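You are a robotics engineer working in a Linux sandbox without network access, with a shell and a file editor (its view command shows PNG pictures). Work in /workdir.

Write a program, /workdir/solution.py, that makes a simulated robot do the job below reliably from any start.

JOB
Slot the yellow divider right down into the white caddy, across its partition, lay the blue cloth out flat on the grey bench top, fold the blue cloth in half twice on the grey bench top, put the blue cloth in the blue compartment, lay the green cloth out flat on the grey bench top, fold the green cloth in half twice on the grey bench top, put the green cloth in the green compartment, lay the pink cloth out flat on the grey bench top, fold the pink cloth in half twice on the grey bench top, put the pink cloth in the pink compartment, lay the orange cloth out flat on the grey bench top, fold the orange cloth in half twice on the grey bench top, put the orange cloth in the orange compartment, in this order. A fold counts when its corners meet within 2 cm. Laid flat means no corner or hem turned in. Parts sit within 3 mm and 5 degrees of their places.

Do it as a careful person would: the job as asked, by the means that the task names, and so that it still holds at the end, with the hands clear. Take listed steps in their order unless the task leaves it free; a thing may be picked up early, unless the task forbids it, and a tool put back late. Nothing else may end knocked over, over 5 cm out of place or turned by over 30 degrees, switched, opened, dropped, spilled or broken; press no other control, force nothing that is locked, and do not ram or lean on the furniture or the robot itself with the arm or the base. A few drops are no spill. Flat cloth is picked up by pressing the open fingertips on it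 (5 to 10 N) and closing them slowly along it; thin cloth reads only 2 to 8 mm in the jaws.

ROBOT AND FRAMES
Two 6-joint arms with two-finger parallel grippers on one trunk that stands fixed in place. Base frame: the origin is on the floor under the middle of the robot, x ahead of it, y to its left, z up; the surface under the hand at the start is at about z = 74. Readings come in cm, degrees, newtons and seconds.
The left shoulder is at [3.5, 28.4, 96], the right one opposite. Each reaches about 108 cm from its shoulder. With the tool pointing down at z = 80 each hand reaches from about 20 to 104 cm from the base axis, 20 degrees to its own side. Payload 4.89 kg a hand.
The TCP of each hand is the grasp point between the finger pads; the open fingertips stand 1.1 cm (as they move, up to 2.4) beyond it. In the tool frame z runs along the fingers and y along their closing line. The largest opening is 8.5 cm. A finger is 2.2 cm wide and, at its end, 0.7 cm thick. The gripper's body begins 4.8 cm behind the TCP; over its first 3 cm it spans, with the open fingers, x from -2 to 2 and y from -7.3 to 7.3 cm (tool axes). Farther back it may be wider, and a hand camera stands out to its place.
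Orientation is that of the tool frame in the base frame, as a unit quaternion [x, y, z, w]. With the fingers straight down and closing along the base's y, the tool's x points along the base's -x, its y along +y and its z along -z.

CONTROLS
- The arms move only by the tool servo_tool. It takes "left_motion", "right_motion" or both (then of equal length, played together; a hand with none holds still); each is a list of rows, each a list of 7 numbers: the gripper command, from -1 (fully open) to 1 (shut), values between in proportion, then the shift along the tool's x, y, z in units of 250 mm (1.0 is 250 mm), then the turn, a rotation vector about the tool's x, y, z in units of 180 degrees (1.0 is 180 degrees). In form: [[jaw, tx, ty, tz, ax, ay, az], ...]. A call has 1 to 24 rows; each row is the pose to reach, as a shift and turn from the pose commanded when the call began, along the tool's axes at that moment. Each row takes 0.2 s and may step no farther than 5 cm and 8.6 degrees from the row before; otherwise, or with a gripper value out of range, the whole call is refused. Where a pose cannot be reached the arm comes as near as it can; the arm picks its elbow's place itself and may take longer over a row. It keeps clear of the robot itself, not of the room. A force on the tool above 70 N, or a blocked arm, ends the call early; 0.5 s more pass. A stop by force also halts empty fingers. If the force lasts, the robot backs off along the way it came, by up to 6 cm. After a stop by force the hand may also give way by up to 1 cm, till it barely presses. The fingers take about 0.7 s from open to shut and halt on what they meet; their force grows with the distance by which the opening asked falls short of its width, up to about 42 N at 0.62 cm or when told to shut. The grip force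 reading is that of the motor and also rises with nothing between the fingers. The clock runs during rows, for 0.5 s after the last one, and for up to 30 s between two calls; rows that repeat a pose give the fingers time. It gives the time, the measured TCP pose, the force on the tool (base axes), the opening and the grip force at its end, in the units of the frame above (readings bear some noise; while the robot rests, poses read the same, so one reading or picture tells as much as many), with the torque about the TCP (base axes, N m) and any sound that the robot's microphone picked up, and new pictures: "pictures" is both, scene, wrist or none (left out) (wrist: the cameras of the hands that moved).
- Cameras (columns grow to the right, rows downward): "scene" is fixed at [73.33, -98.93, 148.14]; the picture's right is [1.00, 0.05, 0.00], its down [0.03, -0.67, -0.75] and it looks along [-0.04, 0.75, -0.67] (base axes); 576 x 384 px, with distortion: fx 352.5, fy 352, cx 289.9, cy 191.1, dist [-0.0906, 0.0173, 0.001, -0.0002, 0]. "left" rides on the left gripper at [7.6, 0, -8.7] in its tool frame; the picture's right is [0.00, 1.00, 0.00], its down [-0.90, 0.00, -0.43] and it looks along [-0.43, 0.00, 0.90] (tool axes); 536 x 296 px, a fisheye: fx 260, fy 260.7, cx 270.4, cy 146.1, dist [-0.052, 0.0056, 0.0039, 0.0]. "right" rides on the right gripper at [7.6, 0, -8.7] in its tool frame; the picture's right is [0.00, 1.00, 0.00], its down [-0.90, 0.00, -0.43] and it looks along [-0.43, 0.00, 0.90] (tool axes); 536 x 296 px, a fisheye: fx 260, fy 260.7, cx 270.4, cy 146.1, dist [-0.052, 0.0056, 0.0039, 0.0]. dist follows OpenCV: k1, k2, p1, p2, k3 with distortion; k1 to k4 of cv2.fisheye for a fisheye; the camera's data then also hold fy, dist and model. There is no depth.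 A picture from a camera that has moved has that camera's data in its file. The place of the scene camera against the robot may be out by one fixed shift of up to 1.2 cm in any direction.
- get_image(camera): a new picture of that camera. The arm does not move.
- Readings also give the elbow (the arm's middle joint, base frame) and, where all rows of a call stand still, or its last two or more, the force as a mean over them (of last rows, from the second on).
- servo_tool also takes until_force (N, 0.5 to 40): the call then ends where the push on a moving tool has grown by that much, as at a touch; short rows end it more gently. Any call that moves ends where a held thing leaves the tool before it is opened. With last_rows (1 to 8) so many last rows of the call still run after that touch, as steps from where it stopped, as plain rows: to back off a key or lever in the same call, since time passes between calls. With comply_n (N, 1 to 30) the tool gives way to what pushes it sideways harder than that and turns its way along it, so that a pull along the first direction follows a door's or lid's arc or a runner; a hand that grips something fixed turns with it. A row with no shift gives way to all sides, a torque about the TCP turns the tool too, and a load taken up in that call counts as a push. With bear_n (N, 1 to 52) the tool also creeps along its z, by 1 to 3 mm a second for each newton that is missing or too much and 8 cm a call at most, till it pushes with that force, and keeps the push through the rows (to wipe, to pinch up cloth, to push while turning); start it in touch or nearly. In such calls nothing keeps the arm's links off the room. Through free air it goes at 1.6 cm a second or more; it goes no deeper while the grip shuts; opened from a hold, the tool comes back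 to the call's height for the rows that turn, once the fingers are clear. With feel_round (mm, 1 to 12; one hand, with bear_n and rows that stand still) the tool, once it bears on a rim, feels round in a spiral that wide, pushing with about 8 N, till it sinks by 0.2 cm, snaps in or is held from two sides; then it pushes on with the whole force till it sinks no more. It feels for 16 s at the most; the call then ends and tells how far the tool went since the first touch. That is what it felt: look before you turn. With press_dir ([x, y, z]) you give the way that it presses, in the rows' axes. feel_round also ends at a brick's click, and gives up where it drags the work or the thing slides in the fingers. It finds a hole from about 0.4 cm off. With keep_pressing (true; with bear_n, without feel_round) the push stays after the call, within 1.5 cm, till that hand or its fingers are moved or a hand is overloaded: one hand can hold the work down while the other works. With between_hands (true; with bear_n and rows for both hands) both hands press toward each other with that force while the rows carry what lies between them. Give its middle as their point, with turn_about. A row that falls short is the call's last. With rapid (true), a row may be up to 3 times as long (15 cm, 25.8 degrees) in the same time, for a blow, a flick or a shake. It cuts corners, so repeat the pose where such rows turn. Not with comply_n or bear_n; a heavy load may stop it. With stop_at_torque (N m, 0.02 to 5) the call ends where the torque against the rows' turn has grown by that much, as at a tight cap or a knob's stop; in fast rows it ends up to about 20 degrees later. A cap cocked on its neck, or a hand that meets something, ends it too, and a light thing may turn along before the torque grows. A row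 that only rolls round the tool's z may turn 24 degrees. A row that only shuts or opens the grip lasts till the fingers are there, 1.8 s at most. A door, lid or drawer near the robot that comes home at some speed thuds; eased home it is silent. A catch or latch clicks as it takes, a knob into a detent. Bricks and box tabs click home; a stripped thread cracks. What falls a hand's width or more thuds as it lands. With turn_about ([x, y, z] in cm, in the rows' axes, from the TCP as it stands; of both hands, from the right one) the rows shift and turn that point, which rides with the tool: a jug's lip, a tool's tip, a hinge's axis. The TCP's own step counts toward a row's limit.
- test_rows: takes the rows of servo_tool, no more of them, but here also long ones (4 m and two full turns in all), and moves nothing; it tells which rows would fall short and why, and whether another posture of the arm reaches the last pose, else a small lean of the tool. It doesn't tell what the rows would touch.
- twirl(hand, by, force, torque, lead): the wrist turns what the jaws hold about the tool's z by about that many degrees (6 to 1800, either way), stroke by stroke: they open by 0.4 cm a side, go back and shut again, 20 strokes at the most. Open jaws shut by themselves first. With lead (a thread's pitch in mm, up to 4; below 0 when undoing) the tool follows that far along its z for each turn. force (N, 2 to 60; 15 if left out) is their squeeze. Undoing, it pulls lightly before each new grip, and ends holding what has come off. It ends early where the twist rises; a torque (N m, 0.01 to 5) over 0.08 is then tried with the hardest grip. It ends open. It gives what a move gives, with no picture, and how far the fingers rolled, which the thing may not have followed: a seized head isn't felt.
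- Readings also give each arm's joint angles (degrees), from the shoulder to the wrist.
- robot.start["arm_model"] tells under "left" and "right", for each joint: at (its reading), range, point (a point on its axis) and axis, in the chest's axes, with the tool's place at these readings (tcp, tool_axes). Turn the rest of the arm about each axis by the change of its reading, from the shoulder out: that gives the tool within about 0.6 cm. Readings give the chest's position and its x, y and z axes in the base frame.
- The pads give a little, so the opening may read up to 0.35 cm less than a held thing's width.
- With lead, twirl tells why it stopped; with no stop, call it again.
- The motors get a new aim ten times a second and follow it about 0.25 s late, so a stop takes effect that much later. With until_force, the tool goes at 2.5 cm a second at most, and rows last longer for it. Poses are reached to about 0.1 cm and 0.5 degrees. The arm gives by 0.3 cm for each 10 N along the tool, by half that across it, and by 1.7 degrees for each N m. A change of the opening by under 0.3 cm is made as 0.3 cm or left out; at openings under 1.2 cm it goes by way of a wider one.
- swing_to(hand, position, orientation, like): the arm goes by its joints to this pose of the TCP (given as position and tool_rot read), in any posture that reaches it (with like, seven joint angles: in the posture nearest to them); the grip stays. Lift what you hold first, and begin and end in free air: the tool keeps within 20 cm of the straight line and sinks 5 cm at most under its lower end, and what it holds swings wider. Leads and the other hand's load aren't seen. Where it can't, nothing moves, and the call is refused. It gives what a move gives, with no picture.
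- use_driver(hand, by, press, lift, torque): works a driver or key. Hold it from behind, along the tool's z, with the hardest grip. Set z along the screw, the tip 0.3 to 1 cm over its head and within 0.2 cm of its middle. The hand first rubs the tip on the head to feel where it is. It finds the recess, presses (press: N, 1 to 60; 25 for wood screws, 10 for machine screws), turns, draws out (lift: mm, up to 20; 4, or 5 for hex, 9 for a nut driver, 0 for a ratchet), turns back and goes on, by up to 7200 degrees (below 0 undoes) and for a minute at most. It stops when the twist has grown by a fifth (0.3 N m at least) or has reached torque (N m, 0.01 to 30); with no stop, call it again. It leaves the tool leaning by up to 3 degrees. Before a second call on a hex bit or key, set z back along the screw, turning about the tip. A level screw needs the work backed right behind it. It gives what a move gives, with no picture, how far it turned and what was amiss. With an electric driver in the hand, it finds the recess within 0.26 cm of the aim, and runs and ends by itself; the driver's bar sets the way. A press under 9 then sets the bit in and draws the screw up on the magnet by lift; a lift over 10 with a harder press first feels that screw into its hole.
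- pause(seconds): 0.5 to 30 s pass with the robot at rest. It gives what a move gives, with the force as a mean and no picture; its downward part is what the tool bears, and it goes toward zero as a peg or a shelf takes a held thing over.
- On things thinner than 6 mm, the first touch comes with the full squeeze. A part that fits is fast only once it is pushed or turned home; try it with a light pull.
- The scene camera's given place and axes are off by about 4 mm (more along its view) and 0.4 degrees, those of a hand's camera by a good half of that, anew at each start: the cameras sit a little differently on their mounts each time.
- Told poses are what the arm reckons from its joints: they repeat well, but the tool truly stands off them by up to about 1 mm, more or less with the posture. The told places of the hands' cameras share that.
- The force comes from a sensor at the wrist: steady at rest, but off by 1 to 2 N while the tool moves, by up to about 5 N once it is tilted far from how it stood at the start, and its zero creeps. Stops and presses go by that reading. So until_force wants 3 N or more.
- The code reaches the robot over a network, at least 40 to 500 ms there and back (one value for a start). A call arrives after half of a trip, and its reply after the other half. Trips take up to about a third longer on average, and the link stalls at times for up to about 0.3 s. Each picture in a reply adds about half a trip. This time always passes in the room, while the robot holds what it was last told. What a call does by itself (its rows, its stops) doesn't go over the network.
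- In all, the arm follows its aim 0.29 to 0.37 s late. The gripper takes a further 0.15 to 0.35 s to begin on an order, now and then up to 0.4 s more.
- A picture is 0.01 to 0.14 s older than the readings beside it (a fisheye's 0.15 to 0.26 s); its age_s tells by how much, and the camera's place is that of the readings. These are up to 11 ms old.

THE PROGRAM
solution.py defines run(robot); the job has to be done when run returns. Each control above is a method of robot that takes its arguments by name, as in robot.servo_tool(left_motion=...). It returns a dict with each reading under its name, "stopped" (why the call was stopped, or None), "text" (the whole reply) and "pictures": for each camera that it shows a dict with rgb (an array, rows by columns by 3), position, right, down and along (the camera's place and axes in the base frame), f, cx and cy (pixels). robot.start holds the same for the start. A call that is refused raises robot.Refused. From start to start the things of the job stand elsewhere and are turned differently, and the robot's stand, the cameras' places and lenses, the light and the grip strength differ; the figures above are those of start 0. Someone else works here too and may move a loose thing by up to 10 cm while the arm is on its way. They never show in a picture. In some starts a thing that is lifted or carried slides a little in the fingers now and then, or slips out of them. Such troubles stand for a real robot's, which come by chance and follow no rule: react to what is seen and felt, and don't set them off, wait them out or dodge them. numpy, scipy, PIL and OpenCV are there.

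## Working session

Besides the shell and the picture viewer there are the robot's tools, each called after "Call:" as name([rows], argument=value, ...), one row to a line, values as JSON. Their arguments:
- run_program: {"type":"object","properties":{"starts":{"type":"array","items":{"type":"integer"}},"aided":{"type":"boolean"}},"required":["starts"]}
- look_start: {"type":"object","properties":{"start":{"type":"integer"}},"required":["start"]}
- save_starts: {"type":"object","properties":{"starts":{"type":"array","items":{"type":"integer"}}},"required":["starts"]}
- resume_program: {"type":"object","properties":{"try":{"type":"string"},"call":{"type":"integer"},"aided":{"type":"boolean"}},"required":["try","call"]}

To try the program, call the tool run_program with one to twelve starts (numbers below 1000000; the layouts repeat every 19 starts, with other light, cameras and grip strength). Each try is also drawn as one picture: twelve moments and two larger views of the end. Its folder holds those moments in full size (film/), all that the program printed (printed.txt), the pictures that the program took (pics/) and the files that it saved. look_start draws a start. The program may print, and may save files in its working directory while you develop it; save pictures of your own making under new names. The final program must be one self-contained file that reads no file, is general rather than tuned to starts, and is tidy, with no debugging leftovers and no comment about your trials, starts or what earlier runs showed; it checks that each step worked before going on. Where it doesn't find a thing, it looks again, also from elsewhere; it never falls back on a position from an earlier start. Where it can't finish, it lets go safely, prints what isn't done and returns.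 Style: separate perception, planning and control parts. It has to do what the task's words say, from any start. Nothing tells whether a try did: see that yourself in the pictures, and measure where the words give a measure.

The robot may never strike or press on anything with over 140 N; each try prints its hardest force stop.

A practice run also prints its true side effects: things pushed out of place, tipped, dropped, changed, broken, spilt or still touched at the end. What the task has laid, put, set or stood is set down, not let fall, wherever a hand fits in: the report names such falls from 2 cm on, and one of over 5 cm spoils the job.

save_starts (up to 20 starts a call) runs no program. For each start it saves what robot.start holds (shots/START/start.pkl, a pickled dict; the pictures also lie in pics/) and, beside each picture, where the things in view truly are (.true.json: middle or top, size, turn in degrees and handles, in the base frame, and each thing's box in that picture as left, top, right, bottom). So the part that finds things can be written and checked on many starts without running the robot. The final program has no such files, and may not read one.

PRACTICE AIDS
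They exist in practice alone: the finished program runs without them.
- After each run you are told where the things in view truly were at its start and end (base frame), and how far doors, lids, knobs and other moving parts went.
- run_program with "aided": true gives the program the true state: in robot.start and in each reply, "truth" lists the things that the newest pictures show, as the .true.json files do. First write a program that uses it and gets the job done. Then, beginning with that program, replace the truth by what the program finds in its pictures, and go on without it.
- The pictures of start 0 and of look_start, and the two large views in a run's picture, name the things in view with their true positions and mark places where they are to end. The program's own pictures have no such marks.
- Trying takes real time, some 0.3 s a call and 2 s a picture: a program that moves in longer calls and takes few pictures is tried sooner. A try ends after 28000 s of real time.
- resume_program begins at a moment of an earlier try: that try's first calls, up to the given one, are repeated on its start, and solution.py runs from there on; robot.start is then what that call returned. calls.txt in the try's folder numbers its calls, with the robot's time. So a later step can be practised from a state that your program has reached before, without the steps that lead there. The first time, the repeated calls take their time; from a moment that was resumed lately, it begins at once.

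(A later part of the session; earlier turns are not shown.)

Call:
run_program(starts=[190,191,192,193,194,196,197,199,201,203,207,208], aided=true)

```text
start 190: the program ran to its end; ended at 185 s after 77 calls; force stops 0; side effects: none; picture: runs/024_start190/film.png
truly, at the start (base frame, cm): yellow divider middle [64.0, -21.0, 77.2], turned -90.0 degrees; blue cloth middle [54.8, 20.2, 75.8], its own corners [[59.8, 21.9, 74.1], [52.1, 24.3, 74.1], [45.1, 11.2, 74.3], [65.0, 14.9, 74.1]], 36% lying open; grey bench top top [70.0, -12.7, 74.0], turned -90.0 degrees; blue compartment top [55.6, -33.6, 74.4], turned -90.0 degrees; green cloth middle [74.4, 30.7, 75.7], its own corners [[78.0, 31.1, 74.1], [74.8, 24.8, 74.1], [80.7, 28.3, 77.3], [77.4, 41.4, 74.1]], 24% lying open; green compartment top [55.6, -50.4, 74.4], turned -90.0 degrees; pink cloth middle [86.8, 13.5, 75.4], its own corners [[82.6, 21.9, 74.1], [83.2, 12.2, 74.1], [92.4, 2.2, 74.1], [97.4, 11.3, 74.5]], 29% lying open; pink compartment top [72.4, -33.6, 74.4], turned -90.0 degrees; orange cloth middle [86.2, -12.5, 75.5], its own corners [[84.2, -3.5, 74.1], [90.4, -11.4, 74.1], [91.0, -22.7, 74.5], [74.4, -9.6, 74.1]], 38% lying open; orange compartment top [72.4, -50.4, 74.4], turned -90.0 degrees; white cloth caddy middle [64.0, -42.0, 76.0], turned -90.0 degrees; divider stand middle [64.0, -21.0, 75.1], turned -90.0 degrees
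truly, at the end (base frame, cm): yellow divider middle [64.0, -21.0, 77.2], turned -90.0 degrees; blue cloth middle [56.5, -33.0, 74.9], its own corners [[63.7, -29.2, 76.9], [61.6, -26.4, 74.7], [61.6, -26.1, 74.5], [63.3, -28.4, 76.4]], 28% lying open; grey bench top top [70.0, -12.7, 74.0], turned -90.0 degrees; blue compartment top [55.6, -33.6, 74.4], turned -90.0 degrees; green cloth middle [74.4, 30.7, 75.7], its own corners [[78.0, 31.1, 74.1], [74.8, 24.8, 74.1], [80.7, 28.3, 77.3], [77.4, 41.4, 74.1]], 24% lying open; green compartment top [55.6, -50.4, 74.4], turned -90.0 degrees; pink cloth middle [86.8, 13.5, 75.4], its own corners [[82.6, 21.9, 74.1], [83.2, 12.2, 74.1], [92.4, 2.2, 74.1], [97.4, 11.3, 74.5]], 29% lying open; pink compartment top [72.4, -33.6, 74.4], turned -90.0 degrees; orange cloth middle [86.2, -12.5, 75.5], its own corners [[84.2, -3.5, 74.1], [90.4, -11.4, 74.1], [91.0, -22.7, 74.5], [74.4, -9.6, 74.1]], 38% lying open; orange compartment top [72.4, -50.4, 74.4], turned -90.0 degrees; white cloth caddy middle [64.0, -42.0, 76.0], turned -90.0 degrees; divider stand middle [64.0, -21.0, 75.1], turned -90.0 degrees

start 191: the program ran to its end; ended at 167 s after 68 calls; force stops 0; side effects: none; picture: runs/024_start191/film.png
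truly, at the start (base frame, cm): yellow divider middle [64.0, -16.0, 77.2], turned -90.0 degrees; blue cloth middle [54.8, 25.2, 75.8], its own corners [[59.8, 26.9, 74.1], [52.1, 29.3, 74.1], [45.1, 16.2, 74.3], [65.0, 19.9, 74.1]], 36% lying open; grey bench top top [70.0, -7.7, 74.0], turned -90.0 degrees; blue compartment top [55.6, -28.6, 74.4], turned -90.0 degrees; green cloth middle [74.2, 36.4, 75.7], its own corners [[77.2, 35.9, 74.1], [71.4, 27.7, 76.2], [79.7, 33.1, 78.0], [76.8, 47.6, 74.1]], 25% lying open; green compartment top [55.6, -45.4, 74.4], turned -90.0 degrees; pink cloth middle [90.0, 17.8, 75.4], its own corners [[85.2, 23.8, 74.1], [84.4, 16.0, 74.1], [97.6, 8.1, 74.1], [98.3, 11.3, 74.2]], 26% lying open; pink compartment top [72.4, -28.6, 74.4], turned -90.0 degrees; orange cloth middle [86.2, -7.5, 75.5], its own corners [[84.2, 1.5, 74.1], [90.4, -6.4, 74.1], [91.0, -17.7, 74.5], [74.4, -4.6, 74.1]], 38% lying open; orange compartment top [72.4, -45.4, 74.4], turned -90.0 degrees; divider stand middle [64.0, -16.0, 75.1], turned -90.0 degrees; white cloth caddy middle [64.0, -37.0, 76.0], turned -90.0 degrees
truly, at the end (base frame, cm): yellow divider middle [64.0, -16.0, 77.2], turned -90.0 degrees; blue cloth middle [57.0, -27.9, 74.8], its own corners [[63.7, -23.0, 76.3], [63.4, -21.9, 75.0], [63.5, -22.1, 74.9], [62.6, -23.0, 75.9]], 26% lying open; grey bench top top [70.0, -7.7, 74.0], turned -90.0 degrees; blue compartment top [55.6, -28.6, 74.4], turned -90.0 degrees; green cloth middle [74.2, 36.4, 75.7], its own corners [[77.2, 35.9, 74.1], [71.4, 27.7, 76.2], [79.7, 33.1, 78.0], [76.8, 47.6, 74.1]], 25% lying open; green compartment top [55.6, -45.4, 74.4], turned -90.0 degrees; pink cloth middle [90.0, 17.8, 75.4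], its own corners [[85.2, 23.8, 74.1], [84.4, 16.0, 74.1], [97.6, 8.1, 74.1], [98.3, 11.3, 74.2]], 26% lying open; pink compartment top [72.4, -28.6, 74.4], turned -90.0 degrees; orange cloth middle [86.2, -7.5, 75.5], its own corners [[84.2, 1.5, 74.1], [90.4, -6.4, 74.1], [91.0, -17.7, 74.5], [74.4, -4.6, 74.1]], 38% lying open; orange compartment top [72.4, -45.4, 74.4], turned -90.0 degrees; divider stand middle [64.0, -16.0, 75.1], turned -90.0 degrees; white cloth caddy middle [64.0, -37.0, 76.0], turned -90.0 degrees

start 192: the program ran to its end; ended at 174 s after 74 calls; force stops 0; side effects: none; picture: runs/024_start192/film.png
truly, at the start (base frame, cm): yellow divider middle [59.0, -21.0, 77.2], turned -90.0 degrees; blue cloth middle [49.8, 20.2, 75.8], its own corners [[54.8, 21.9, 74.1], [47.1, 24.3, 74.1], [40.1, 11.2, 74.3], [60.0, 14.9, 74.1]], 36% lying open; grey bench top top [65.0, -12.7, 74.0], turned -90.0 degrees; blue compartment top [50.6, -33.6, 74.4], turned -90.0 degrees; green cloth middle [69.5, 30.8, 75.8], its own corners [[71.9, 30.5, 74.1], [69.9, 24.2, 74.3], [74.8, 31.1, 78.0], [73.6, 40.7, 74.1]], 22% lying open; green compartment top [50.6, -50.4, 74.4], turned -90.0 degrees; pink cloth middle [82.7, 11.2, 75.4], its own corners [[78.9, 18.0, 74.1], [79.5, 10.2, 74.1], [89.2, -0.3, 74.1], [80.2, 9.1, 75.0]], 22% lying open; pink compartment top [67.4, -33.6, 74.4], turned -90.0 degrees; orange cloth middle [81.2, -12.5, 75.5], its own corners [[79.2, -3.5, 74.1], [85.4, -11.4, 74.1], [86.0, -22.7, 74.5], [69.4, -9.6, 74.1]], 38% lying open; orange compartment top [67.4, -50.4, 74.4], turned -90.0 degrees; white cloth caddy middle [59.0, -42.0, 76.0], turned -90.0 degrees; divider stand middle [59.0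, -21.0, 75.1], turned -90.0 degrees
truly, at the end (base frame, cm): yellow divider middle [59.0, -21.0, 77.2], turned -90.0 degrees; blue cloth middle [51.4, -32.9, 74.9], its own corners [[57.8, -26.9, 75.0], [57.1, -27.2, 74.7], [57.1, -26.9, 74.5], [57.7, -27.2, 75.2]], 25% lying open; grey bench top top [65.0, -12.7, 74.0], turned -90.0 degrees; blue compartment top [50.6, -33.6, 74.4], turned -90.0 degrees; green cloth middle [69.5, 30.8, 75.8], its own corners [[71.9, 30.5, 74.1], [69.9, 24.2, 74.3], [74.8, 31.1, 78.0], [73.6, 40.7, 74.1]], 22% lying open; green compartment top [50.6, -50.4, 74.4], turned -90.0 degrees; pink cloth middle [82.7, 11.2, 75.4], its own corners [[78.9, 18.0, 74.1], [79.5, 10.2, 74.1], [89.2, -0.3, 74.1], [80.2, 9.1, 75.0]], 22% lying open; pink compartment top [67.4, -33.6, 74.4], turned -90.0 degrees; orange cloth middle [81.2, -12.5, 75.5], its own corners [[79.2, -3.5, 74.1], [85.4, -11.4, 74.1], [86.0, -22.7, 74.5], [69.4, -9.6, 74.1]], 38% lying open; orange compartment top [67.4, -50.4, 74.4], turned -90.0 degrees; divider stand middle [59.0, -21.0, 75.1], turned -90.0 degrees; white cloth caddy middle [59.0, -42.0, 76.0], turned -90.0 degrees

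start 193: the program ran to its end; ended at 107 s after 44 calls; force stops 0; side effects: none; picture: runs/024_start193/film.png
truly, at the start (base frame, cm): yellow divider middle [49.0, -21.0, 77.2], turned -90.0 degrees; blue cloth middle [39.7, 20.2, 75.8], its own corners [[44.8, 21.9, 74.1], [37.1, 24.3, 74.1], [30.1, 11.2, 74.3], [50.0, 14.9, 74.1]], 36% lying open; grey bench top top [55.0, -12.7, 74.0], turned -90.0 degrees; blue compartment top [40.6, -33.6, 74.4], turned -90.0 degrees; green cloth middle [60.5, 28.4, 75.6], its own corners [[64.4, 20.8, 74.1], [68.2, 32.6, 75.7], [51.0, 37.6, 74.1], [49.9, 19.9, 76.7]], 46% lying open; green compartment top [40.6, -50.4, 74.4], turned -90.0 degrees; pink cloth middle [67.0, 11.4, 75.5], its own corners [[63.3, 19.5, 74.1], [63.6, 12.1, 74.1], [72.3, -0.1, 74.1], [75.3, 4.7, 74.8]], 24% lying open; pink compartment top [57.4, -33.6, 74.4], turned -90.0 degrees; orange cloth middle [71.2, -12.5, 75.5], its own corners [[69.2, -3.4, 74.1], [75.4, -11.4, 74.1], [76.0, -22.7, 74.5], [59.4, -9.6, 74.1]], 38% lying open; orange compartment top [57.4, -50.4, 74.4], turned -90.0 degrees; white cloth caddy middle [49.0, -42.0, 76.0], turned -90.0 degrees; divider stand middle [49.0, -21.0, 75.1], turned -90.0 degrees
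truly, at the end (base frame, cm): yellow divider middle [49.0, -21.0, 77.2], turned -90.0 degrees; blue cloth middle [40.2, 8.0, 74.6], its own corners [[46.7, -1.8, 74.2], [34.0, -4.0, 74.1], [43.5, 1.1, 74.2], [49.2, 18.8, 74.6]], 47% lying open; grey bench top top [55.0, -12.7, 74.0], turned -90.0 degrees; blue compartment top [40.6, -33.6, 74.4], turned -90.0 degrees; green cloth middle [60.5, 28.4, 75.6], its own corners [[64.4, 20.8, 74.1], [68.2, 32.6, 75.7], [51.0, 37.6, 74.1], [49.9, 19.9, 76.7]], 46% lying open; green compartment top [40.6, -50.4, 74.4], turned -90.0 degrees; pink cloth middle [67.0, 11.4, 75.5], its own corners [[63.3, 19.5, 74.1], [63.6, 12.1, 74.1], [72.3, -0.1, 74.1], [75.3, 4.7, 74.8]], 24% lying open; pink compartment top [57.4, -33.6, 74.4], turned -90.0 degrees; orange cloth middle [71.2, -12.5, 75.5], its own corners [[69.2, -3.4, 74.1], [75.4, -11.4, 74.1], [76.0, -22.7, 74.5], [59.4, -9.6, 74.1]], 38% lying open; orange compartment top [57.4, -50.4, 74.4], turned -90.0 degrees; divider stand middle [49.0, -21.0, 75.1], turned -90.0 degrees; white cloth caddy middle [49.0, -42.0, 76.0], turned -90.0 degrees

start 194: the program ran to its end; ended at 178 s after 75 calls; force stops 0; side effects: none; picture: runs/024_start194/film.png
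truly, at the start (base frame, cm): yellow divider middle [54.0, -21.0, 77.2], turned -90.0 degrees; blue cloth middle [44.8, 20.2, 75.8], its own corners [[49.8, 21.9, 74.1], [42.1, 24.3, 74.1], [35.1, 11.2, 74.3], [55.0, 14.9, 74.1]], 36% lying open; grey bench top top [60.0, -12.7, 74.0], turned -90.0 degrees; blue compartment top [45.6, -33.6, 74.4], turned -90.0 degrees; green cloth middle [64.0, 30.6, 75.8], its own corners [[67.1, 31.2, 74.1], [64.9, 24.2, 74.1], [69.5, 27.4, 77.5], [69.0, 39.3, 74.1]], 23% lying open; green compartment top [45.6, -50.4, 74.4], turned -90.0 degrees; pink cloth middle [78.2, 12.8, 75.4], its own corners [[73.9, 19.4, 74.1], [71.7, 11.4, 74.1], [84.6, 2.1, 74.1], [87.1, 7.4, 74.5]], 29% lying open; pink compartment top [62.4, -33.6, 74.4], turned -90.0 degrees; orange cloth middle [76.2, -12.5, 75.5], its own corners [[74.2, -3.5, 74.1], [80.4, -11.4, 74.1], [81.0, -22.7, 74.5], [64.4, -9.6, 74.1]], 38% lying open; orange compartment top [62.4, -50.4, 74.4], turned -90.0 degrees; divider stand middle [54.0, -21.0, 75.1], turned -90.0 degrees; white cloth caddy middle [54.0, -42.0, 76.0], turned -90.0 degrees
truly, at the end (base frame, cm): yellow divider middle [54.0, -21.0, 77.2], turned -90.0 degrees; blue cloth middle [46.0, -32.8, 74.9], its own corners [[53.5, -27.2, 74.9], [51.4, -26.8, 74.6], [51.2, -26.6, 74.5], [52.2, -27.2, 75.5]], 27% lying open; grey bench top top [60.0, -12.7, 74.0], turned -90.0 degrees; blue compartment top [45.6, -33.6, 74.4], turned -90.0 degrees; green cloth middle [64.0, 30.6, 75.8], its own corners [[67.1, 31.2, 74.1], [64.9, 24.2, 74.1], [69.5, 27.4, 77.5], [69.0, 39.3, 74.1]], 23% lying open; green compartment top [45.6, -50.4, 74.4], turned -90.0 degrees; pink cloth middle [78.2, 12.8, 75.4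], its own corners [[73.9, 19.4, 74.1], [71.7, 11.4, 74.1], [84.6, 2.1, 74.1], [87.1, 7.4, 74.5]], 29% lying open; pink compartment top [62.4, -33.6, 74.4], turned -90.0 degrees; orange cloth middle [76.2, -12.5, 75.5], its own corners [[74.2, -3.5, 74.1], [80.4, -11.4, 74.1], [81.0, -22.7, 74.5], [64.4, -9.6, 74.1]], 38% lying open; orange compartment top [62.4, -50.4, 74.4], turned -90.0 degrees; divider stand middle [54.0, -21.0, 75.1], turned -90.0 degrees; white cloth caddy middle [54.0, -42.0, 76.0], turned -90.0 degrees

start 196: the program ran to its end; ended at 180 s after 68 calls; force stops 0; side effects: none; picture: runs/024_start196/film.png
truly, at the start (base frame, cm): yellow divider middle [64.0, -11.0, 77.2], turned -90.0 degrees; blue cloth middle [54.8, 30.2, 75.8], its own corners [[59.8, 31.9, 74.1], [52.1, 34.3, 74.1], [45.1, 21.2, 74.3], [65.0, 24.9, 74.1]], 36% lying open; grey bench top top [70.0, -2.7, 74.0], turned -90.0 degrees; blue compartment top [55.6, -23.6, 74.4], turned -90.0 degrees; green cloth middle [74.6, 41.8, 75.8], its own corners [[77.4, 41.0, 74.1], [74.8, 34.7, 75.9], [80.1, 39.5, 77.0], [76.5, 53.4, 74.1]], 23% lying open; green compartment top [55.6, -40.4, 74.4], turned -90.0 degrees; pink cloth middle [87.3, 23.2, 75.5], its own corners [[83.5, 29.7, 74.1], [82.3, 21.4, 74.1], [92.1, 11.0, 74.1], [97.1, 23.5, 74.5]], 30% lying open; pink compartment top [72.4, -23.6, 74.4], turned -90.0 degrees; orange cloth middle [86.2, -2.5, 75.5], its own corners [[84.2, 6.5, 74.1], [90.4, -1.4, 74.1], [91.0, -12.7, 74.5], [74.4, 0.4, 74.1]], 38% lying open; orange compartment top [72.4, -40.4, 74.4], turned -90.0 degrees; white cloth caddy middle [64.0, -32.0, 76.0], turned -90.0 degrees; divider stand middle [64.0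, -11.0, 75.1], turned -90.0 degrees
truly, at the end (base frame, cm): yellow divider middle [64.0, -11.0, 77.2], turned -90.0 degrees; blue cloth middle [56.2, -22.3, 74.8], its own corners [[63.3, -16.6, 75.7], [60.9, -15.6, 74.8], [60.9, -15.5, 74.7], [62.3, -16.8, 75.7]], 28% lying open; grey bench top top [70.0, -2.7, 74.0], turned -90.0 degrees; blue compartment top [55.6, -23.6, 74.4], turned -90.0 degrees; green cloth middle [74.6, 41.8, 75.8], its own corners [[77.4, 41.0, 74.1], [74.8, 34.7, 75.9], [80.1, 39.5, 77.0], [76.5, 53.4, 74.1]], 23% lying open; green compartment top [55.6, -40.4, 74.4], turned -90.0 degrees; pink cloth middle [87.4, 23.2, 75.5], its own corners [[83.5, 29.7, 74.1], [82.3, 21.4, 74.1], [92.1, 11.0, 74.1], [97.1, 23.5, 74.5]], 30% lying open; pink compartment top [72.4, -23.6, 74.4], turned -90.0 degrees; orange cloth middle [86.2, -2.5, 75.5], its own corners [[84.2, 6.5, 74.1], [90.4, -1.4, 74.1], [91.0, -12.7, 74.5], [74.4, 0.4, 74.1]], 38% lying open; orange compartment top [72.4, -40.4, 74.4], turned -90.0 degrees; divider stand middle [64.0, -11.0, 75.1], turned -90.0 degrees; white cloth caddy middle [64.0, -32.0, 76.0], turned -90.0 degrees

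start 197: the program ran to its end; ended at 158 s after 67 calls; force stops 0; side effects: none; picture: runs/024_start197/film.png
truly, at the start (base frame, cm): yellow divider middle [69.0, -21.0, 77.2], turned -90.0 degrees; blue cloth middle [59.7, 20.2, 75.8], its own corners [[64.8, 21.9, 74.1], [57.1, 24.4, 74.1], [50.1, 11.2, 74.3], [70.0, 14.9, 74.1]], 36% lying open; grey bench top top [75.0, -12.7, 74.0], turned -90.0 degrees; blue compartment top [60.6, -33.6, 74.4], turned -90.0 degrees; green cloth middle [78.9, 31.6, 75.9], its own corners [[82.5, 31.7, 74.1], [79.4, 25.6, 77.6], [84.2, 27.3, 76.5], [82.5, 41.9, 74.1]], 23% lying open; green compartment top [60.6, -50.4, 74.4], turned -90.0 degrees; pink cloth middle [89.5, 9.6, 75.3], its own corners [[85.5, 15.8, 74.3], [85.7, 7.3, 74.1], [94.9, -1.4, 74.1], [100.4, 7.4, 74.3]], 29% lying open; pink compartment top [77.4, -33.6, 74.4], turned -90.0 degrees; orange cloth middle [91.2, -12.5, 75.5], its own corners [[89.2, -3.4, 74.1], [95.4, -11.4, 74.1], [96.0, -22.7, 74.5], [79.4, -9.6, 74.1]], 38% lying open; orange compartment top [77.4, -50.4, 74.4], turned -90.0 degrees; white cloth caddy middle [69.0, -42.0, 76.0], turned -90.0 degrees; divider stand middle [69.0, -21.0, 75.1], turned -90.0 degrees
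truly, at the end (base frame, cm): yellow divider middle [69.0, -21.0, 77.2], turned -90.0 degrees; blue cloth middle [61.4, -32.7, 74.8], its own corners [[67.5, -26.1, 74.8], [67.4, -27.0, 74.6], [67.5, -27.1, 74.6], [66.7, -26.6, 75.5]], 26% lying open; grey bench top top [75.0, -12.7, 74.0], turned -90.0 degrees; blue compartment top [60.6, -33.6, 74.4], turned -90.0 degrees; green cloth middle [78.9, 31.6, 75.9], its own corners [[82.5, 31.7, 74.1], [79.4, 25.6, 77.6], [84.2, 27.3, 76.5], [82.5, 41.9, 74.1]], 23% lying open; green compartment top [60.6, -50.4, 74.4], turned -90.0 degrees; pink cloth middle [89.5, 9.6, 75.3], its own corners [[85.5, 15.8, 74.3], [85.7, 7.3, 74.1], [94.9, -1.4, 74.1], [100.4, 7.4, 74.3]], 29% lying open; pink compartment top [77.4, -33.6, 74.4], turned -90.0 degrees; orange cloth middle [91.2, -12.5, 75.5], its own corners [[89.2, -3.4, 74.1], [95.4, -11.4, 74.1], [96.0, -22.7, 74.5], [79.4, -9.6, 74.1]], 38% lying open; orange compartment top [77.4, -50.4, 74.4], turned -90.0 degrees; divider stand middle [69.0, -21.0, 75.1], turned -90.0 degrees; white cloth caddy middle [69.0, -42.0, 76.0], turned -90.0 degrees

start 199: the program ran to its end; ended at 168 s after 67 calls; force stops 0; side effects: none; picture: runs/024_start199/film.png
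truly, at the start (base frame, cm): yellow divider middle [54.0, -16.0, 77.2], turned -90.0 degrees; blue cloth middle [44.8, 25.2, 75.8], its own corners [[49.8, 26.9, 74.1], [42.1, 29.3, 74.1], [35.1, 16.2, 74.3], [55.0, 19.9, 74.1]], 36% lying open; grey bench top top [60.0, -7.7, 74.0], turned -90.0 degrees; blue compartment top [45.6, -28.6, 74.4], turned -90.0 degrees; green cloth middle [63.8, 36.5, 75.6], its own corners [[67.5, 36.3, 74.1], [65.3, 29.6, 74.3], [69.4, 35.0, 77.9], [67.6, 46.0, 74.1]], 23% lying open; green compartment top [45.6, -45.4, 74.4], turned -90.0 degrees; pink cloth middle [76.7, 16.8, 75.6], its own corners [[73.0, 23.8, 74.1], [71.7, 15.9, 74.1], [82.7, 5.8, 74.1], [85.5, 11.7, 75.4]], 24% lying open; pink compartment top [62.4, -28.6, 74.4], turned -90.0 degrees; orange cloth middle [76.2, -7.5, 75.5], its own corners [[74.2, 1.5, 74.1], [80.4, -6.4, 74.1], [81.0, -17.7, 74.5], [64.4, -4.6, 74.1]], 38% lying open; orange compartment top [62.4, -45.4, 74.4], turned -90.0 degrees; divider stand middle [54.0, -16.0, 75.1], turned -90.0 degrees; white cloth caddy middle [54.0, -37.0, 76.0], turned -90.0 degrees
truly, at the end (base frame, cm): yellow divider middle [54.0, -16.0, 77.2], turned -90.0 degrees; blue cloth middle [46.5, -27.4, 74.9], its own corners [[52.4, -20.7, 75.1], [51.7, -21.0, 74.7], [51.9, -20.9, 74.5], [51.8, -21.3, 76.5]], 26% lying open; grey bench top top [60.0, -7.7, 74.0], turned -90.0 degrees; blue compartment top [45.6, -28.6, 74.4], turned -90.0 degrees; green cloth middle [63.8, 36.5, 75.6], its own corners [[67.5, 36.3, 74.1], [65.3, 29.6, 74.3], [69.4, 35.0, 77.9], [67.6, 46.0, 74.1]], 23% lying open; green compartment top [45.6, -45.4, 74.4], turned -90.0 degrees; pink cloth middle [76.8, 16.9, 75.5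], its own corners [[73.0, 23.8, 74.1], [71.6, 16.1, 74.1], [82.7, 5.8, 74.1], [85.6, 11.7, 75.3]], 24% lying open; pink compartment top [62.4, -28.6, 74.4], turned -90.0 degrees; orange cloth middle [76.2, -7.5, 75.5], its own corners [[74.2, 1.6, 74.1], [80.4, -6.4, 74.1], [81.0, -17.7, 74.5], [64.4, -4.6, 74.1]], 38% lying open; orange compartment top [62.4, -45.4, 74.4], turned -90.0 degrees; divider stand middle [54.0, -16.0, 75.1], turned -90.0 degrees; white cloth caddy middle [54.0, -37.0, 76.0], turned -90.0 degrees

start 201: the program ran to its end; ended at 174 s after 79 calls; force stops 0; side effects: none; picture: runs/024_start201/film.png
truly, at the start (base frame, cm): yellow divider middle [64.0, -26.0, 77.2], turned -90.0 degrees; blue cloth middle [54.8, 15.2, 75.8], its own corners [[59.8, 16.9, 74.1], [52.1, 19.3, 74.1], [45.1, 6.2, 74.3], [65.0, 9.9, 74.1]], 36% lying open; grey bench top top [70.0, -17.7, 74.0], turned -90.0 degrees; blue compartment top [55.6, -38.6, 74.4], turned -90.0 degrees; green cloth middle [74.5, 26.6, 75.8], its own corners [[77.3, 26.2, 74.1], [75.4, 19.3, 74.4], [79.8, 23.7, 78.0], [75.1, 38.8, 74.1]], 23% lying open; green compartment top [55.6, -55.4, 74.4], turned -90.0 degrees; pink cloth middle [85.3, 7.6, 75.2], its own corners [[81.3, 13.9, 74.1], [80.4, 6.9, 74.1], [90.2, -4.0, 74.1], [94.1, 2.6, 75.3]], 25% lying open; pink compartment top [72.4, -38.6, 74.4], turned -90.0 degrees; orange cloth middle [86.2, -17.5, 75.5], its own corners [[84.2, -8.5, 74.1], [90.4, -16.4, 74.1], [91.0, -27.7, 74.5], [74.4, -14.6, 74.1]], 38% lying open; orange compartment top [72.4, -55.4, 74.4], turned -90.0 degrees; white cloth caddy middle [64.0, -47.0, 76.0], turned -90.0 degrees; divider stand middle [64.0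, -26.0, 75.1], turned -90.0 degrees
truly, at the end (base frame, cm): yellow divider middle [64.0, -26.0, 77.2], turned -90.0 degrees; blue cloth middle [56.3, -37.8, 74.8], its own corners [[63.7, -33.1, 75.6], [62.4, -32.0, 74.5], [62.1, -31.5, 74.5], [62.9, -32.8, 75.6]], 28% lying open; grey bench top top [70.0, -17.7, 74.0], turned -90.0 degrees; blue compartment top [55.6, -38.6, 74.4], turned -90.0 degrees; green cloth middle [74.5, 26.6, 75.8], its own corners [[77.3, 26.2, 74.1], [75.4, 19.3, 74.4], [79.8, 23.7, 78.0], [75.1, 38.8, 74.1]], 23% lying open; green compartment top [55.6, -55.4, 74.4], turned -90.0 degrees; pink cloth middle [85.3, 7.6, 75.2], its own corners [[81.3, 13.9, 74.1], [80.4, 6.9, 74.1], [90.2, -4.0, 74.1], [94.1, 2.6, 75.3]], 25% lying open; pink compartment top [72.4, -38.6, 74.4], turned -90.0 degrees; orange cloth middle [86.2, -17.5, 75.5], its own corners [[84.2, -8.5, 74.1], [90.4, -16.4, 74.1], [91.0, -27.7, 74.5], [74.4, -14.6, 74.1]], 38% lying open; orange compartment top [72.4, -55.4, 74.4], turned -90.0 degrees; divider stand middle [64.0, -26.0, 75.1], turned -90.0 degrees; white cloth caddy middle [64.0, -47.0, 76.0], turned -90.0 degrees

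start 203: the program ran to its end; ended at 174 s after 68 calls; force stops 0; side effects: none; picture: runs/024_start203/film.png
truly, at the start (base frame, cm): yellow divider middle [69.0, -16.0, 77.2], turned -90.0 degrees; blue cloth middle [59.8, 25.2, 75.8], its own corners [[64.8, 26.9, 74.1], [57.1, 29.3, 74.1], [50.1, 16.2, 74.3], [70.0, 19.9, 74.1]], 36% lying open; grey bench top top [75.0, -7.7, 74.0], turned -90.0 degrees; blue compartment top [60.6, -28.6, 74.4], turned -90.0 degrees; green cloth middle [78.7, 36.3, 75.7], its own corners [[82.2, 36.0, 74.1], [80.5, 29.6, 74.4], [83.6, 34.7, 79.4], [82.6, 47.0, 74.1]], 27% lying open; green compartment top [60.6, -45.4, 74.4], turned -90.0 degrees; pink cloth middle [92.3, 18.5, 75.3], its own corners [[86.2, 22.8, 74.3], [85.2, 16.6, 74.1], [100.9, 9.9, 74.1], [101.8, 12.9, 74.2]], 27% lying open; pink compartment top [77.4, -28.6, 74.4], turned -90.0 degrees; orange cloth middle [91.2, -7.5, 75.5], its own corners [[89.2, 1.5, 74.1], [95.4, -6.4, 74.1], [96.0, -17.7, 74.5], [79.4, -4.6, 74.1]], 38% lying open; orange compartment top [77.4, -45.4, 74.4], turned -90.0 degrees; white cloth caddy middle [69.0, -37.0, 76.0], turned -90.0 degrees; divider stand middle [69.0, -16.0, 75.1], turned -90.0 degrees
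truly, at the end (base frame, cm): yellow divider middle [69.0, -16.0, 77.2], turned -90.0 degrees; blue cloth middle [61.0, -27.8, 74.9], its own corners [[68.2, -22.0, 74.5], [66.8, -22.2, 74.7], [66.8, -22.0, 74.6], [66.8, -22.3, 75.4]], 27% lying open; grey bench top top [75.0, -7.7, 74.0], turned -90.0 degrees; blue compartment top [60.6, -28.6, 74.4], turned -90.0 degrees; green cloth middle [78.7, 36.3, 75.7], its own corners [[82.2, 36.0, 74.1], [80.5, 29.6, 74.4], [83.6, 34.7, 79.4], [82.6, 47.0, 74.1]], 27% lying open; green compartment top [60.6, -45.4, 74.4], turned -90.0 degrees; pink cloth middle [92.3, 18.5, 75.3], its own corners [[86.2, 22.8, 74.3], [85.2, 16.6, 74.1], [100.9, 9.9, 74.1], [101.8, 12.9, 74.2]], 27% lying open; pink compartment top [77.4, -28.6, 74.4], turned -90.0 degrees; orange cloth middle [91.2, -7.5, 75.5], its own corners [[89.2, 1.5, 74.1], [95.4, -6.4, 74.1], [96.0, -17.7, 74.5], [79.4, -4.6, 74.1]], 38% lying open; orange compartment top [77.4, -45.4, 74.4], turned -90.0 degrees; divider stand middle [69.0, -16.0, 75.1], turned -90.0 degrees; white cloth caddy middle [69.0, -37.0, 76.0], turned -90.0 degrees

start 207: the program ran to its end; ended at 126 s after 51 calls; force stops 0; side effects: none; picture: runs/024_start207/film.png
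truly, at the start (base frame, cm): yellow divider middle [54.0, -26.0, 77.2], turned -90.0 degrees; blue cloth middle [44.7, 15.2, 75.8], its own corners [[49.8, 16.9, 74.1], [42.1, 19.3, 74.1], [35.1, 6.2, 74.3], [55.0, 9.9, 74.1]], 36% lying open; grey bench top top [60.0, -17.7, 74.0], turned -90.0 degrees; blue compartment top [45.6, -38.6, 74.4], turned -90.0 degrees; green cloth middle [70.9, 23.4, 75.6], its own corners [[75.9, 22.5, 74.1], [68.7, 16.3, 74.1], [75.5, 20.4, 76.1], [79.1, 30.3, 74.1]], 25% lying open; green compartment top [45.6, -55.4, 74.4], turned -90.0 degrees; pink cloth middle [74.9, 4.0, 75.2], its own corners [[70.5, 10.0, 74.2], [66.8, 4.4, 74.1], [80.3, -7.5, 74.3], [82.1, -4.0, 74.2]], 28% lying open; pink compartment top [62.4, -38.6, 74.4], turned -90.0 degrees; orange cloth middle [76.2, -17.5, 75.5], its own corners [[74.2, -8.4, 74.1], [80.4, -16.4, 74.1], [81.0, -27.7, 74.5], [64.4, -14.6, 74.1]], 38% lying open; orange compartment top [62.4, -55.4, 74.4], turned -90.0 degrees; divider stand middle [54.0, -26.0, 75.1], turned -90.0 degrees; white cloth caddy middle [54.0, -47.0, 76.0], turned -90.0 degrees
truly, at the end (base frame, cm): yellow divider middle [54.0, -26.0, 77.2], turned -90.0 degrees; blue cloth middle [58.9, 16.8, 74.6], its own corners [[66.6, 31.0, 74.1], [48.3, 21.2, 75.2], [58.3, -1.2, 74.5], [50.2, 20.4, 74.1]], 47% lying open; grey bench top top [60.0, -17.7, 74.0], turned -90.0 degrees; blue compartment top [45.6, -38.6, 74.4], turned -90.0 degrees; green cloth middle [71.1, 23.5, 75.5], its own corners [[76.1, 22.4, 74.1], [68.7, 16.3, 74.1], [76.2, 21.0, 75.6], [79.1, 30.4, 74.1]], 25% lying open; green compartment top [45.6, -55.4, 74.4], turned -90.0 degrees; pink cloth middle [75.8, 4.1, 75.2], its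 own corners [[70.6, 10.7, 74.9], [67.0, 5.2, 75.3], [80.1, -7.8, 74.4], [82.4, -4.6, 74.3]], 28% lying open; pink compartment top [62.4, -38.6, 74.4], turned -90.0 degrees; orange cloth middle [76.2, -17.5, 75.5], its own corners [[74.2, -8.4, 74.1], [80.4, -16.4, 74.1], [81.0, -27.7, 74.5], [64.4, -14.6, 74.1]], 38% lying open; orange compartment top [62.4, -55.4, 74.4], turned -90.0 degrees; divider stand middle [54.0, -26.0, 75.1], turned -90.0 degrees

start 208: the program ran to its end; ended at 164 s after 71 calls; force stops 0; side effects: none; picture: runs/024_start208/film.png
truly, at the start (base frame, cm): yellow divider middle [69.0, -31.0, 77.2], turned -90.0 degrees; blue cloth middle [59.8, 10.2, 75.8], its own corners [[64.8, 11.9, 74.1], [57.1, 14.3, 74.1], [50.1, 1.2, 74.3], [70.0, 4.9, 74.1]], 36% lying open; grey bench top top [75.0, -22.7, 74.0], turned -90.0 degrees; blue compartment top [60.6, -43.6, 74.4], turned -90.0 degrees; green cloth middle [78.9, 21.3, 75.7], its own corners [[82.6, 21.0, 74.1], [79.7, 14.2, 74.1], [84.7, 22.3, 79.0], [82.0, 32.4, 74.1]], 26% lying open; green compartment top [60.6, -60.4, 74.4], turned -90.0 degrees; pink cloth middle [90.8, 3.1, 75.5], its own corners [[84.7, 8.9, 74.5], [80.3, 3.8, 74.1], [98.4, -5.9, 74.1], [101.1, 4.2, 74.3]], 35% lying open; pink compartment top [77.4, -43.6, 74.4], turned -90.0 degrees; orange cloth middle [91.2, -22.5, 75.5], its own corners [[89.2, -13.5, 74.1], [95.4, -21.4, 74.1], [96.0, -32.7, 74.5], [79.4, -19.6, 74.1]], 38% lying open; orange compartment top [77.4, -60.4, 74.4], turned -90.0 degrees; divider stand middle [69.0, -31.0, 75.1], turned -90.0 degrees; white cloth caddy middle [69.0, -52.0, 76.0], turned -90.0 degrees
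truly, at the end (base frame, cm): yellow divider middle [69.0, -31.0, 77.2], turned -90.0 degrees; blue cloth middle [62.2, -44.8, 75.1], its own corners [[67.9, -50.2, 74.6], [67.7, -49.4, 77.9], [68.1, -49.6, 78.5], [66.5, -51.0, 74.6]], 25% lying open; grey bench top top [75.0, -22.7, 74.0], turned -90.0 degrees; blue compartment top [60.6, -43.6, 74.4], turned -90.0 degrees; green cloth middle [78.9, 21.3, 75.7], its own corners [[82.6, 21.0, 74.1], [79.7, 14.2, 74.1], [84.7, 22.3, 79.0], [82.0, 32.4, 74.1]], 26% lying open; green compartment top [60.6, -60.4, 74.4], turned -90.0 degrees; pink cloth middle [90.7, 3.2, 75.4], its own corners [[84.7, 8.9, 74.6], [79.5, 4.7, 74.1], [98.4, -5.9, 74.1], [101.1, 4.2, 74.3]], 35% lying open; pink compartment top [77.4, -43.6, 74.4], turned -90.0 degrees; orange cloth middle [91.2, -22.5, 75.5], its own corners [[89.2, -13.5, 74.1], [95.4, -21.4, 74.1], [96.0, -32.7, 74.5], [79.4, -19.6, 74.1]], 38% lying open; orange compartment top [77.4, -60.4, 74.4], turned -90.0 degrees; divider stand middle [69.0, -31.0, 75.1], turned -90.0 degrees; white cloth caddy middle [69.0, -52.0, 76.0], turned -90.0 degrees
```

```bash
cd /workdir; cat > res.sh <<'E'
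for d in runs/$1_*; do echo -n "${d##*start} "; grep -A3 "^RES" $d/log.txt | grep -E "^RES|Trouble" | sed "s/RES *//; s/[',:{}]//g" | cut -c1-230 | tr '\n' ' '; echo; done | sort -k2,5
E
chmod +x res.sh; ./res.sh 024; python3 sheet.py 024_start193 9 | cut -c1-200;  cp v/a.png v/b.png; python3 sheet.py 024_start207 9| cut -c1-200; python3 -c "
import cv2,numpy as np
a,b=cv2.imread('v/a.png'),cv2.imread('v/b.png'); cv2.imwrite('v/a.png',np.hstack([b[:,:880],a[:,:880]]))"
```

```text
193 n); s.note_laid(spot plan) 
207 n); s.note_laid(spot plan) 
192 w 5.3 inset 1.2 54 W [0.47 0.43] len [12.3 12.7 12.7 12.5] curl [0.3 0.1 1.0 1.3] hang [9.8 10.5 10.2 9.9] MAX 1.5 long[0.2 -0.6 -1.3] lat[0.3 -0.3 0.1] z[0.6 0.2 0.1 0.1] E-0.4 stow [[0.37]] MAX 0.8 long[0.1 -0.6 -0.6] lat[0.3 0.0 0.3] z[1.2 1.0 0.7 0.5] 
197 w 5.3 inset 1.2 47 W [0.48 0.36] len [12.1 12.9 12.6 12.5] curl [0.4 0.1 0.9 1.6] hang [9.6 10.6 10.3 9.9] MAX 1.5 long[0.4 -0.5 -1.1] lat[0.6 0.2 0.6] z[0.9 0.1 0.2 0.2] E-0.4 stow [[0.44]] MAX 1.0 long[0.8 0.7 0.8] lat[0.5 -0.4 -0.5] z[1.5 0.8 0.6 0.6] 
199 w 5.3 n 14 47 W [0.52 0.44] len [12.1 13.0 12.8 12.8] curl [1.4 0.1 0.6 0.8] hang [9.6 10.3 10.4 10.3] MAX 1.0 long[0.5 0.1 -0.2] lat[0.3 -0.6 -0.1] z[1.3 0.3 0.1 0.1] E-0.2 stow [[0.32]] MAX 0.8 long[0.6 -0.1 0.1] lat[0.6 0.3 0.4] z[2.5 1.1 0.7 0.5] 
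208 w 5.3 n 14 50 W [0.47 0.33] len [12.9 13.0 12.7 12.6] curl [0.9 0.8 0.1 0.4] hang [10.2 10.5 11.6 10.2] MAX 2.5 long[-0.2 -0.6 -2.5] lat[-0.1 -0.5 0.4] z[1.0 0.9 0.1 0.5] E-0.4 stow [[0.45]] MAX 2.1 long[-0.4 -0.2 -1.6] lat[-0.2 0.6 1.4] z[4.5 3.9 0.6 0.6] 
190 w 6.1 seq 1 51 W [0.45 0.35] len [12.2 12.9 12.6 12.8] curl [0.4 0.1 0.9 1.5] hang [9.8 11.7 9.1 8.7] MAX 4.5 long[1.5 -1.7 -2.3] lat[-0.7 0.9 1.7] z[0.2 0.2 0.1 0.1] E3.1 stow [[0.32]] MAX 3.7 long[0.4 -1.7 -1.7] lat[-0.8 2.0 2.3] z[2.4 2.9 0.7 0.5] 
194 w 6.1 seq 1 50 W [0.4 0.48] len [12.5 13.0 12.5 12.4] curl [0.4 0.1 1.0 1.8] hang [9.6 11.7 9.8 9.2] MAX 3.4 long[1.2 -1.0 -1.9] lat[-0.3 0.0 1.2] z[0.9 0.1 0.1 0.3] E2.0 stow [[0.33]] MAX 2.4 long[1.3 -0.8 -1.0] lat[0.0 0.4 0.6] z[1.5 0.9 0.6 0.5] 
201 w 6.1 seq 1 53 W [0.48 0.44] len [11.9 12.8 12.6 12.9] curl [0.5 0.1 1.0 1.6] hang [9.4 11.4 10.1 9.8] MAX 2.5 long[1.5 -0.2 -0.7] lat[-0.5 -0.2 0.6] z[0.8 0.3 0.1 0.1] E1.3 stow [[0.48]] MAX 2.3 long[0.8 -0.5 -0.8] lat[-0.3 0.8 1.3] z[1.6 1.6 0.5 0.5] 
191 w 7.4 48 W [0.51 0.36] len [12.5 13.0 12.6 13.0] curl [0.7 0.1 1.0 1.2] hang [8.9 10.3 9.9 9.6] MAX 1.6 long[0.8 -0.1 -0.6] lat[0.4 0.8 1.2] z[1.4 1.0 0.2 0.4] E0.3 stow [[0.29]] MAX 1.4 long[1.1 0.8 0.9] lat[-0.0 1.1 0.9] z[1.9 2.3 1.0 0.9] 
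196 w 7.4 48 W [0.44 0.36] len [12.7 13.0 12.5 12.5] curl [0.5 0.1 1.0 1.2] hang [10.1 11.6 9.1 8.8] MAX 4.5 long[1.0 -2.5 -2.9] lat[-0.6 0.1 1.6] z[1.2 1.0 0.1 0.5] E3.2 stow [[0.32]] MAX 2.6 long[1.0 -1.4 -1.4] lat[0.2 1.2 1.3] z[1.7 1.7 0.8 0.7] 
203 w 7.4 48 W [0.49 0.35] len [12.0 12.9 12.7 12.5] curl [0.5 0.1 0.8 0.9] hang [9.7 11.6 9.7 9.0] MAX 5.0 long[1.8 -1.1 -2.5] lat[-0.8 0.8 1.8] z[0.8 0.1 0.1 0.5] E3.6 stow [[0.32]] MAX 1.4 long[1.4 -0.0 -0.0] lat[0.3 0.1 0.3] z[1.4 0.5 0.7 0.6] 

== 024_start193
VAR {'w': 5.3 'n': 14} 
20 blue 0.15 | t43 0.36 > 1 way90 t30 d4 W [0.2] 
30 blue 0.15 | t73 0.47 > st8/-23 
35 blue 0.15 | t84 0.47 > st139/-156 
40 blue 0.15 | t96 0.47 > 2 way120 t35 W [0.0 0.0] RES n); s.note_laid(spot plan) ~~~~~~^^^^^^ File "solution.py" line 1351 in fold self.pinch(plan.grips) ~~~~~~~~~~^^^^^^^^^^^^ File "solution.py" lin

== 024_start207
VAR {'w': 5.3 'inset': 1.2} 
16 blue 0.15 | t35 0.36 > 2 way0 W [0.36 0.27] SPAN 25 
34 blue 0.15 | t83 0.42 > st23/-16 
42 blue 0.15 | t103 0.44 > st125/-158 
47 blue 0.15 | t116 0.46 > 2 way120 t35 W [0.0 0.0] RES n); s.note_laid(spot plan) ~~~~~~^^^^^^ File "solution.py" line 1351 in fold self.pinch(plan.grips) ~~~~~~~~~~^^^^^^^^^^^^ File "solution.py" li
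```

View /workdir/v/a.png

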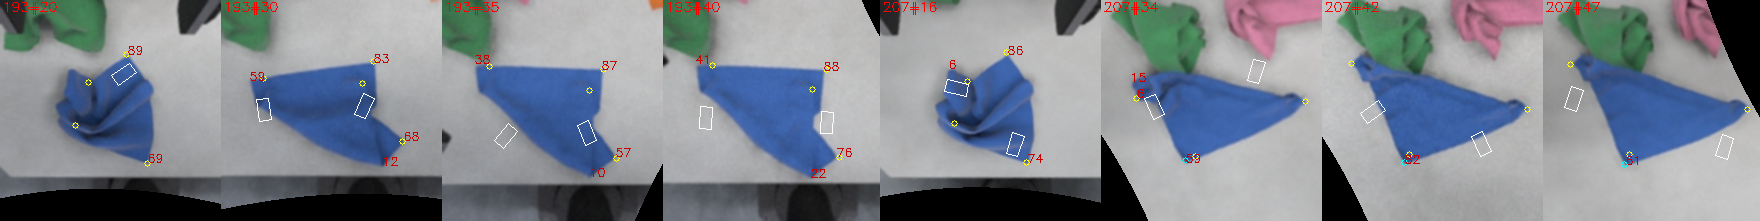

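```bash
cd /workdir && sed -n 12,32p runs/024_start193/log.txt | cut -c1-250; sed -n 12,30p runs/024_start207/log.txt | cut -c1-250
```

```text
  #12 27s t=25.9 trial>prelude>survey>look_from | r [48.72, -49.93, 93.06] F[0.19, 0.5, -0.1] w8.52 g0.1
  #13 trial>prelude>survey>look_from>look right
  #14 30s t=29.4 trial>prelude>survey>look_from | r [48.75, -16.78, 96.4] F[0.3, 0.55, 0.79] w8.52 g0.0
  #15 trial>prelude>survey>look_from>look right
  #16 38s t=34.3 survey>feel>travel>follow | r [40.54, -33.47, 77.97] F[0.2, 0.1, 0.7] w0.0 g32.0
  #17 41s t=36.5 trial>prelude>survey>feel | r [40.57, -33.48, 76.77] F[0.4, -0.1, 1.7] w0.0 g32.6 >> ["stopped in row 7 (right hand): the force on the tool changed by as much as was asked; the commanded pose now lies on the row's line, as far along 
  #18 43s t=38.0 trial>prelude>survey>feel | r [40.58, -33.48, 76.77] F[-0.36, -0.18, 3.76] w0.0 g33.4
VAR {'w': 5.3, 'n': 14}
  #19 50s t=42.8 see_cloth>look_down>look_from | r [45.02, 20.25, 101.46] F[0.69, 0.75, 0.75] w8.52 g0.0
  #20 see_cloth>look_down>look_from>look right
SEE 20 blue 0.15 | t43 0.36
  #21 test 7 every row is in reach
PLAN 20 [('l', 46.3, 15.4, 35.9, 0.0)] | 1 way90  t30 d4
  #22 60s t=49.0 pinch>travel>follow | l [46.28, 15.3, 76.45] F[-0.3, -1.2, 5.3] w3.64 g0.6 | r [46.0, -49.97, 103.91] F[0.1, 0.6, 0.1] w8.52 g0.1
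  #23 68s t=52.7 spread>spread>pinch>shut | l [46.31, 15.3, 76.58] F[-0.25, -0.54, 7.45] w0.2 g43.0
  #24 73s t=54.6 spread>spread>pinch | l [46.29, 15.31, 79.33] F[-0.2, 0.0, -0.6] w0.2 g42.4
W [0.2]
  #25 87s t=59.6 first>spread>spread>follow | l [42.33, -15.84, 109.87] F[0.0, -0.8, -0.7] w0.2 g42.6
  #26 105s t=65.5 spread>spread>lay>follow | l [42.53, 22.14, 76.66] F[1.0, -2.4, -0.8] w0.2 g43.1
  #27 111s t=67.2 first>spread>spread>lay>open | l [42.53, 22.12, 76.71] F[1.06, -2.55, 0.56] w1.48 g0.1
  #28 114s t=68.6 first>spread>spread>lay | l [42.52, 25.03, 78.72] F[1.3, -2.1, -0.9] w1.51 g0.0
  #12 27s t=26.2 survey>feel>travel>follow | r [45.6, -38.77, 78.03] F[0.6, -0.3, 0.2] w0.0 g21.4
  #13 31s t=28.5 trial>prelude>survey>feel | r [45.62, -38.77, 76.75] F[0.1, -0.4, 1.0] w0.0 g17.3 >> ["stopped in row 8 (right hand): the force on the tool changed by as much as was asked; the commanded pose now lies on the row's line, as far along 
  #14 34s t=30.1 trial>prelude>survey>feel | r [45.61, -38.77, 76.74] F[-0.85, -0.05, 4.63] w0.0 g17.3
VAR {'w': 5.3, 'inset': 1.2}
  #15 38s t=35.0 see_cloth>look_down>look_from | r [49.89, 15.28, 101.41] F[0.32, -0.31, 0.36] w8.53 g0.0
  #16 see_cloth>look_down>look_from>look right
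SEE 16 blue 0.15 | t35 0.36
  #17 test 9 left hand would fall short: row 9 (row 9: the arm would meet the robot's body; short by 1.0 cm and 0.0 degrees; no clear posture reaches the last pose from here; it does with the tool turned by [0.0, 14.0, -4.0] degrees about the base ax
  #18 test 8 left hand would fall short: row 8 (row 8: the arm would meet the robot's body; short by 1.0 cm and 0.0 degrees; no clear posture reaches the last pose from here; it does with the tool turned by [0.0, 14.0, -4.0] degrees about the base ax
  #19 test 9 left hand would fall short: row 9 (row 9: the arm would meet the robot's body; short by 1.0 cm and 0.0 degrees; no clear posture reaches the last pose from here; it does with the tool turned by [0.0, 14.0, -4.0] degrees about the base ax
  #20 test 8 left hand would fall short: row 8 (row 8: the arm would meet the robot's body; short by 1.0 cm and 0.0 degrees; no clear posture reaches the last pose from here; it does with the tool turned by [0.0, 14.0, -4.0] degrees about the base ax
  #21 test 7 every row is in reach
PLAN 16 [('l', 48.6, 18.9, -11.7, -18.0), ('r', 38.3, 8.3, 72.1, 18.0)] | 2 way0   
  #22 48s t=41.3 pinch>travel>follow | l [49.28, 18.69, 76.65] F[-0.7, -0.1, 6.8] w3.67 g0.5 | r [38.03, 7.63, 76.62] F[-0.1, -0.3, 3.6] w3.67 g0.1
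  #23 81s t=49.1 spread>spread>pinch>shut | l [49.32, 18.61, 76.83] F[0.22, -1.64, 7.48] w0.76 g24.4 | r [38.12, 7.66, 76.79] F[0.87, 0.53, 7.47] w0.8 g13.0
  #24 90s t=51.9 spread>spread>pinch | l [49.28, 18.71, 79.52] F[1.4, -0.4, -1.2] w0.36 g27.0 | r [38.05, 7.65, 79.42] F[-0.1, 0.5, 0.2] w0.27 g26.5
W [0.36, 0.27]
  #25 106s t=56.7 first>spread>spread>follow | l [27.16, 20.15, 100.37] F[-1.0, 0.0, 0.2] w0.36 g26.4 | r [27.37, 5.87, 100.5] F[0.4, -0.5, 0.5] w0.27 g26.8
  #26 124s t=62.5 spread>spread>stretch | l [27.25, 24.84, 100.31] F[0.0, -1.4, -0.1] w0.36 g27.0 | r [27.27, 1.16, 100.42] F[-0.4, 0.5, 0.0] w0.27 g26.8
```

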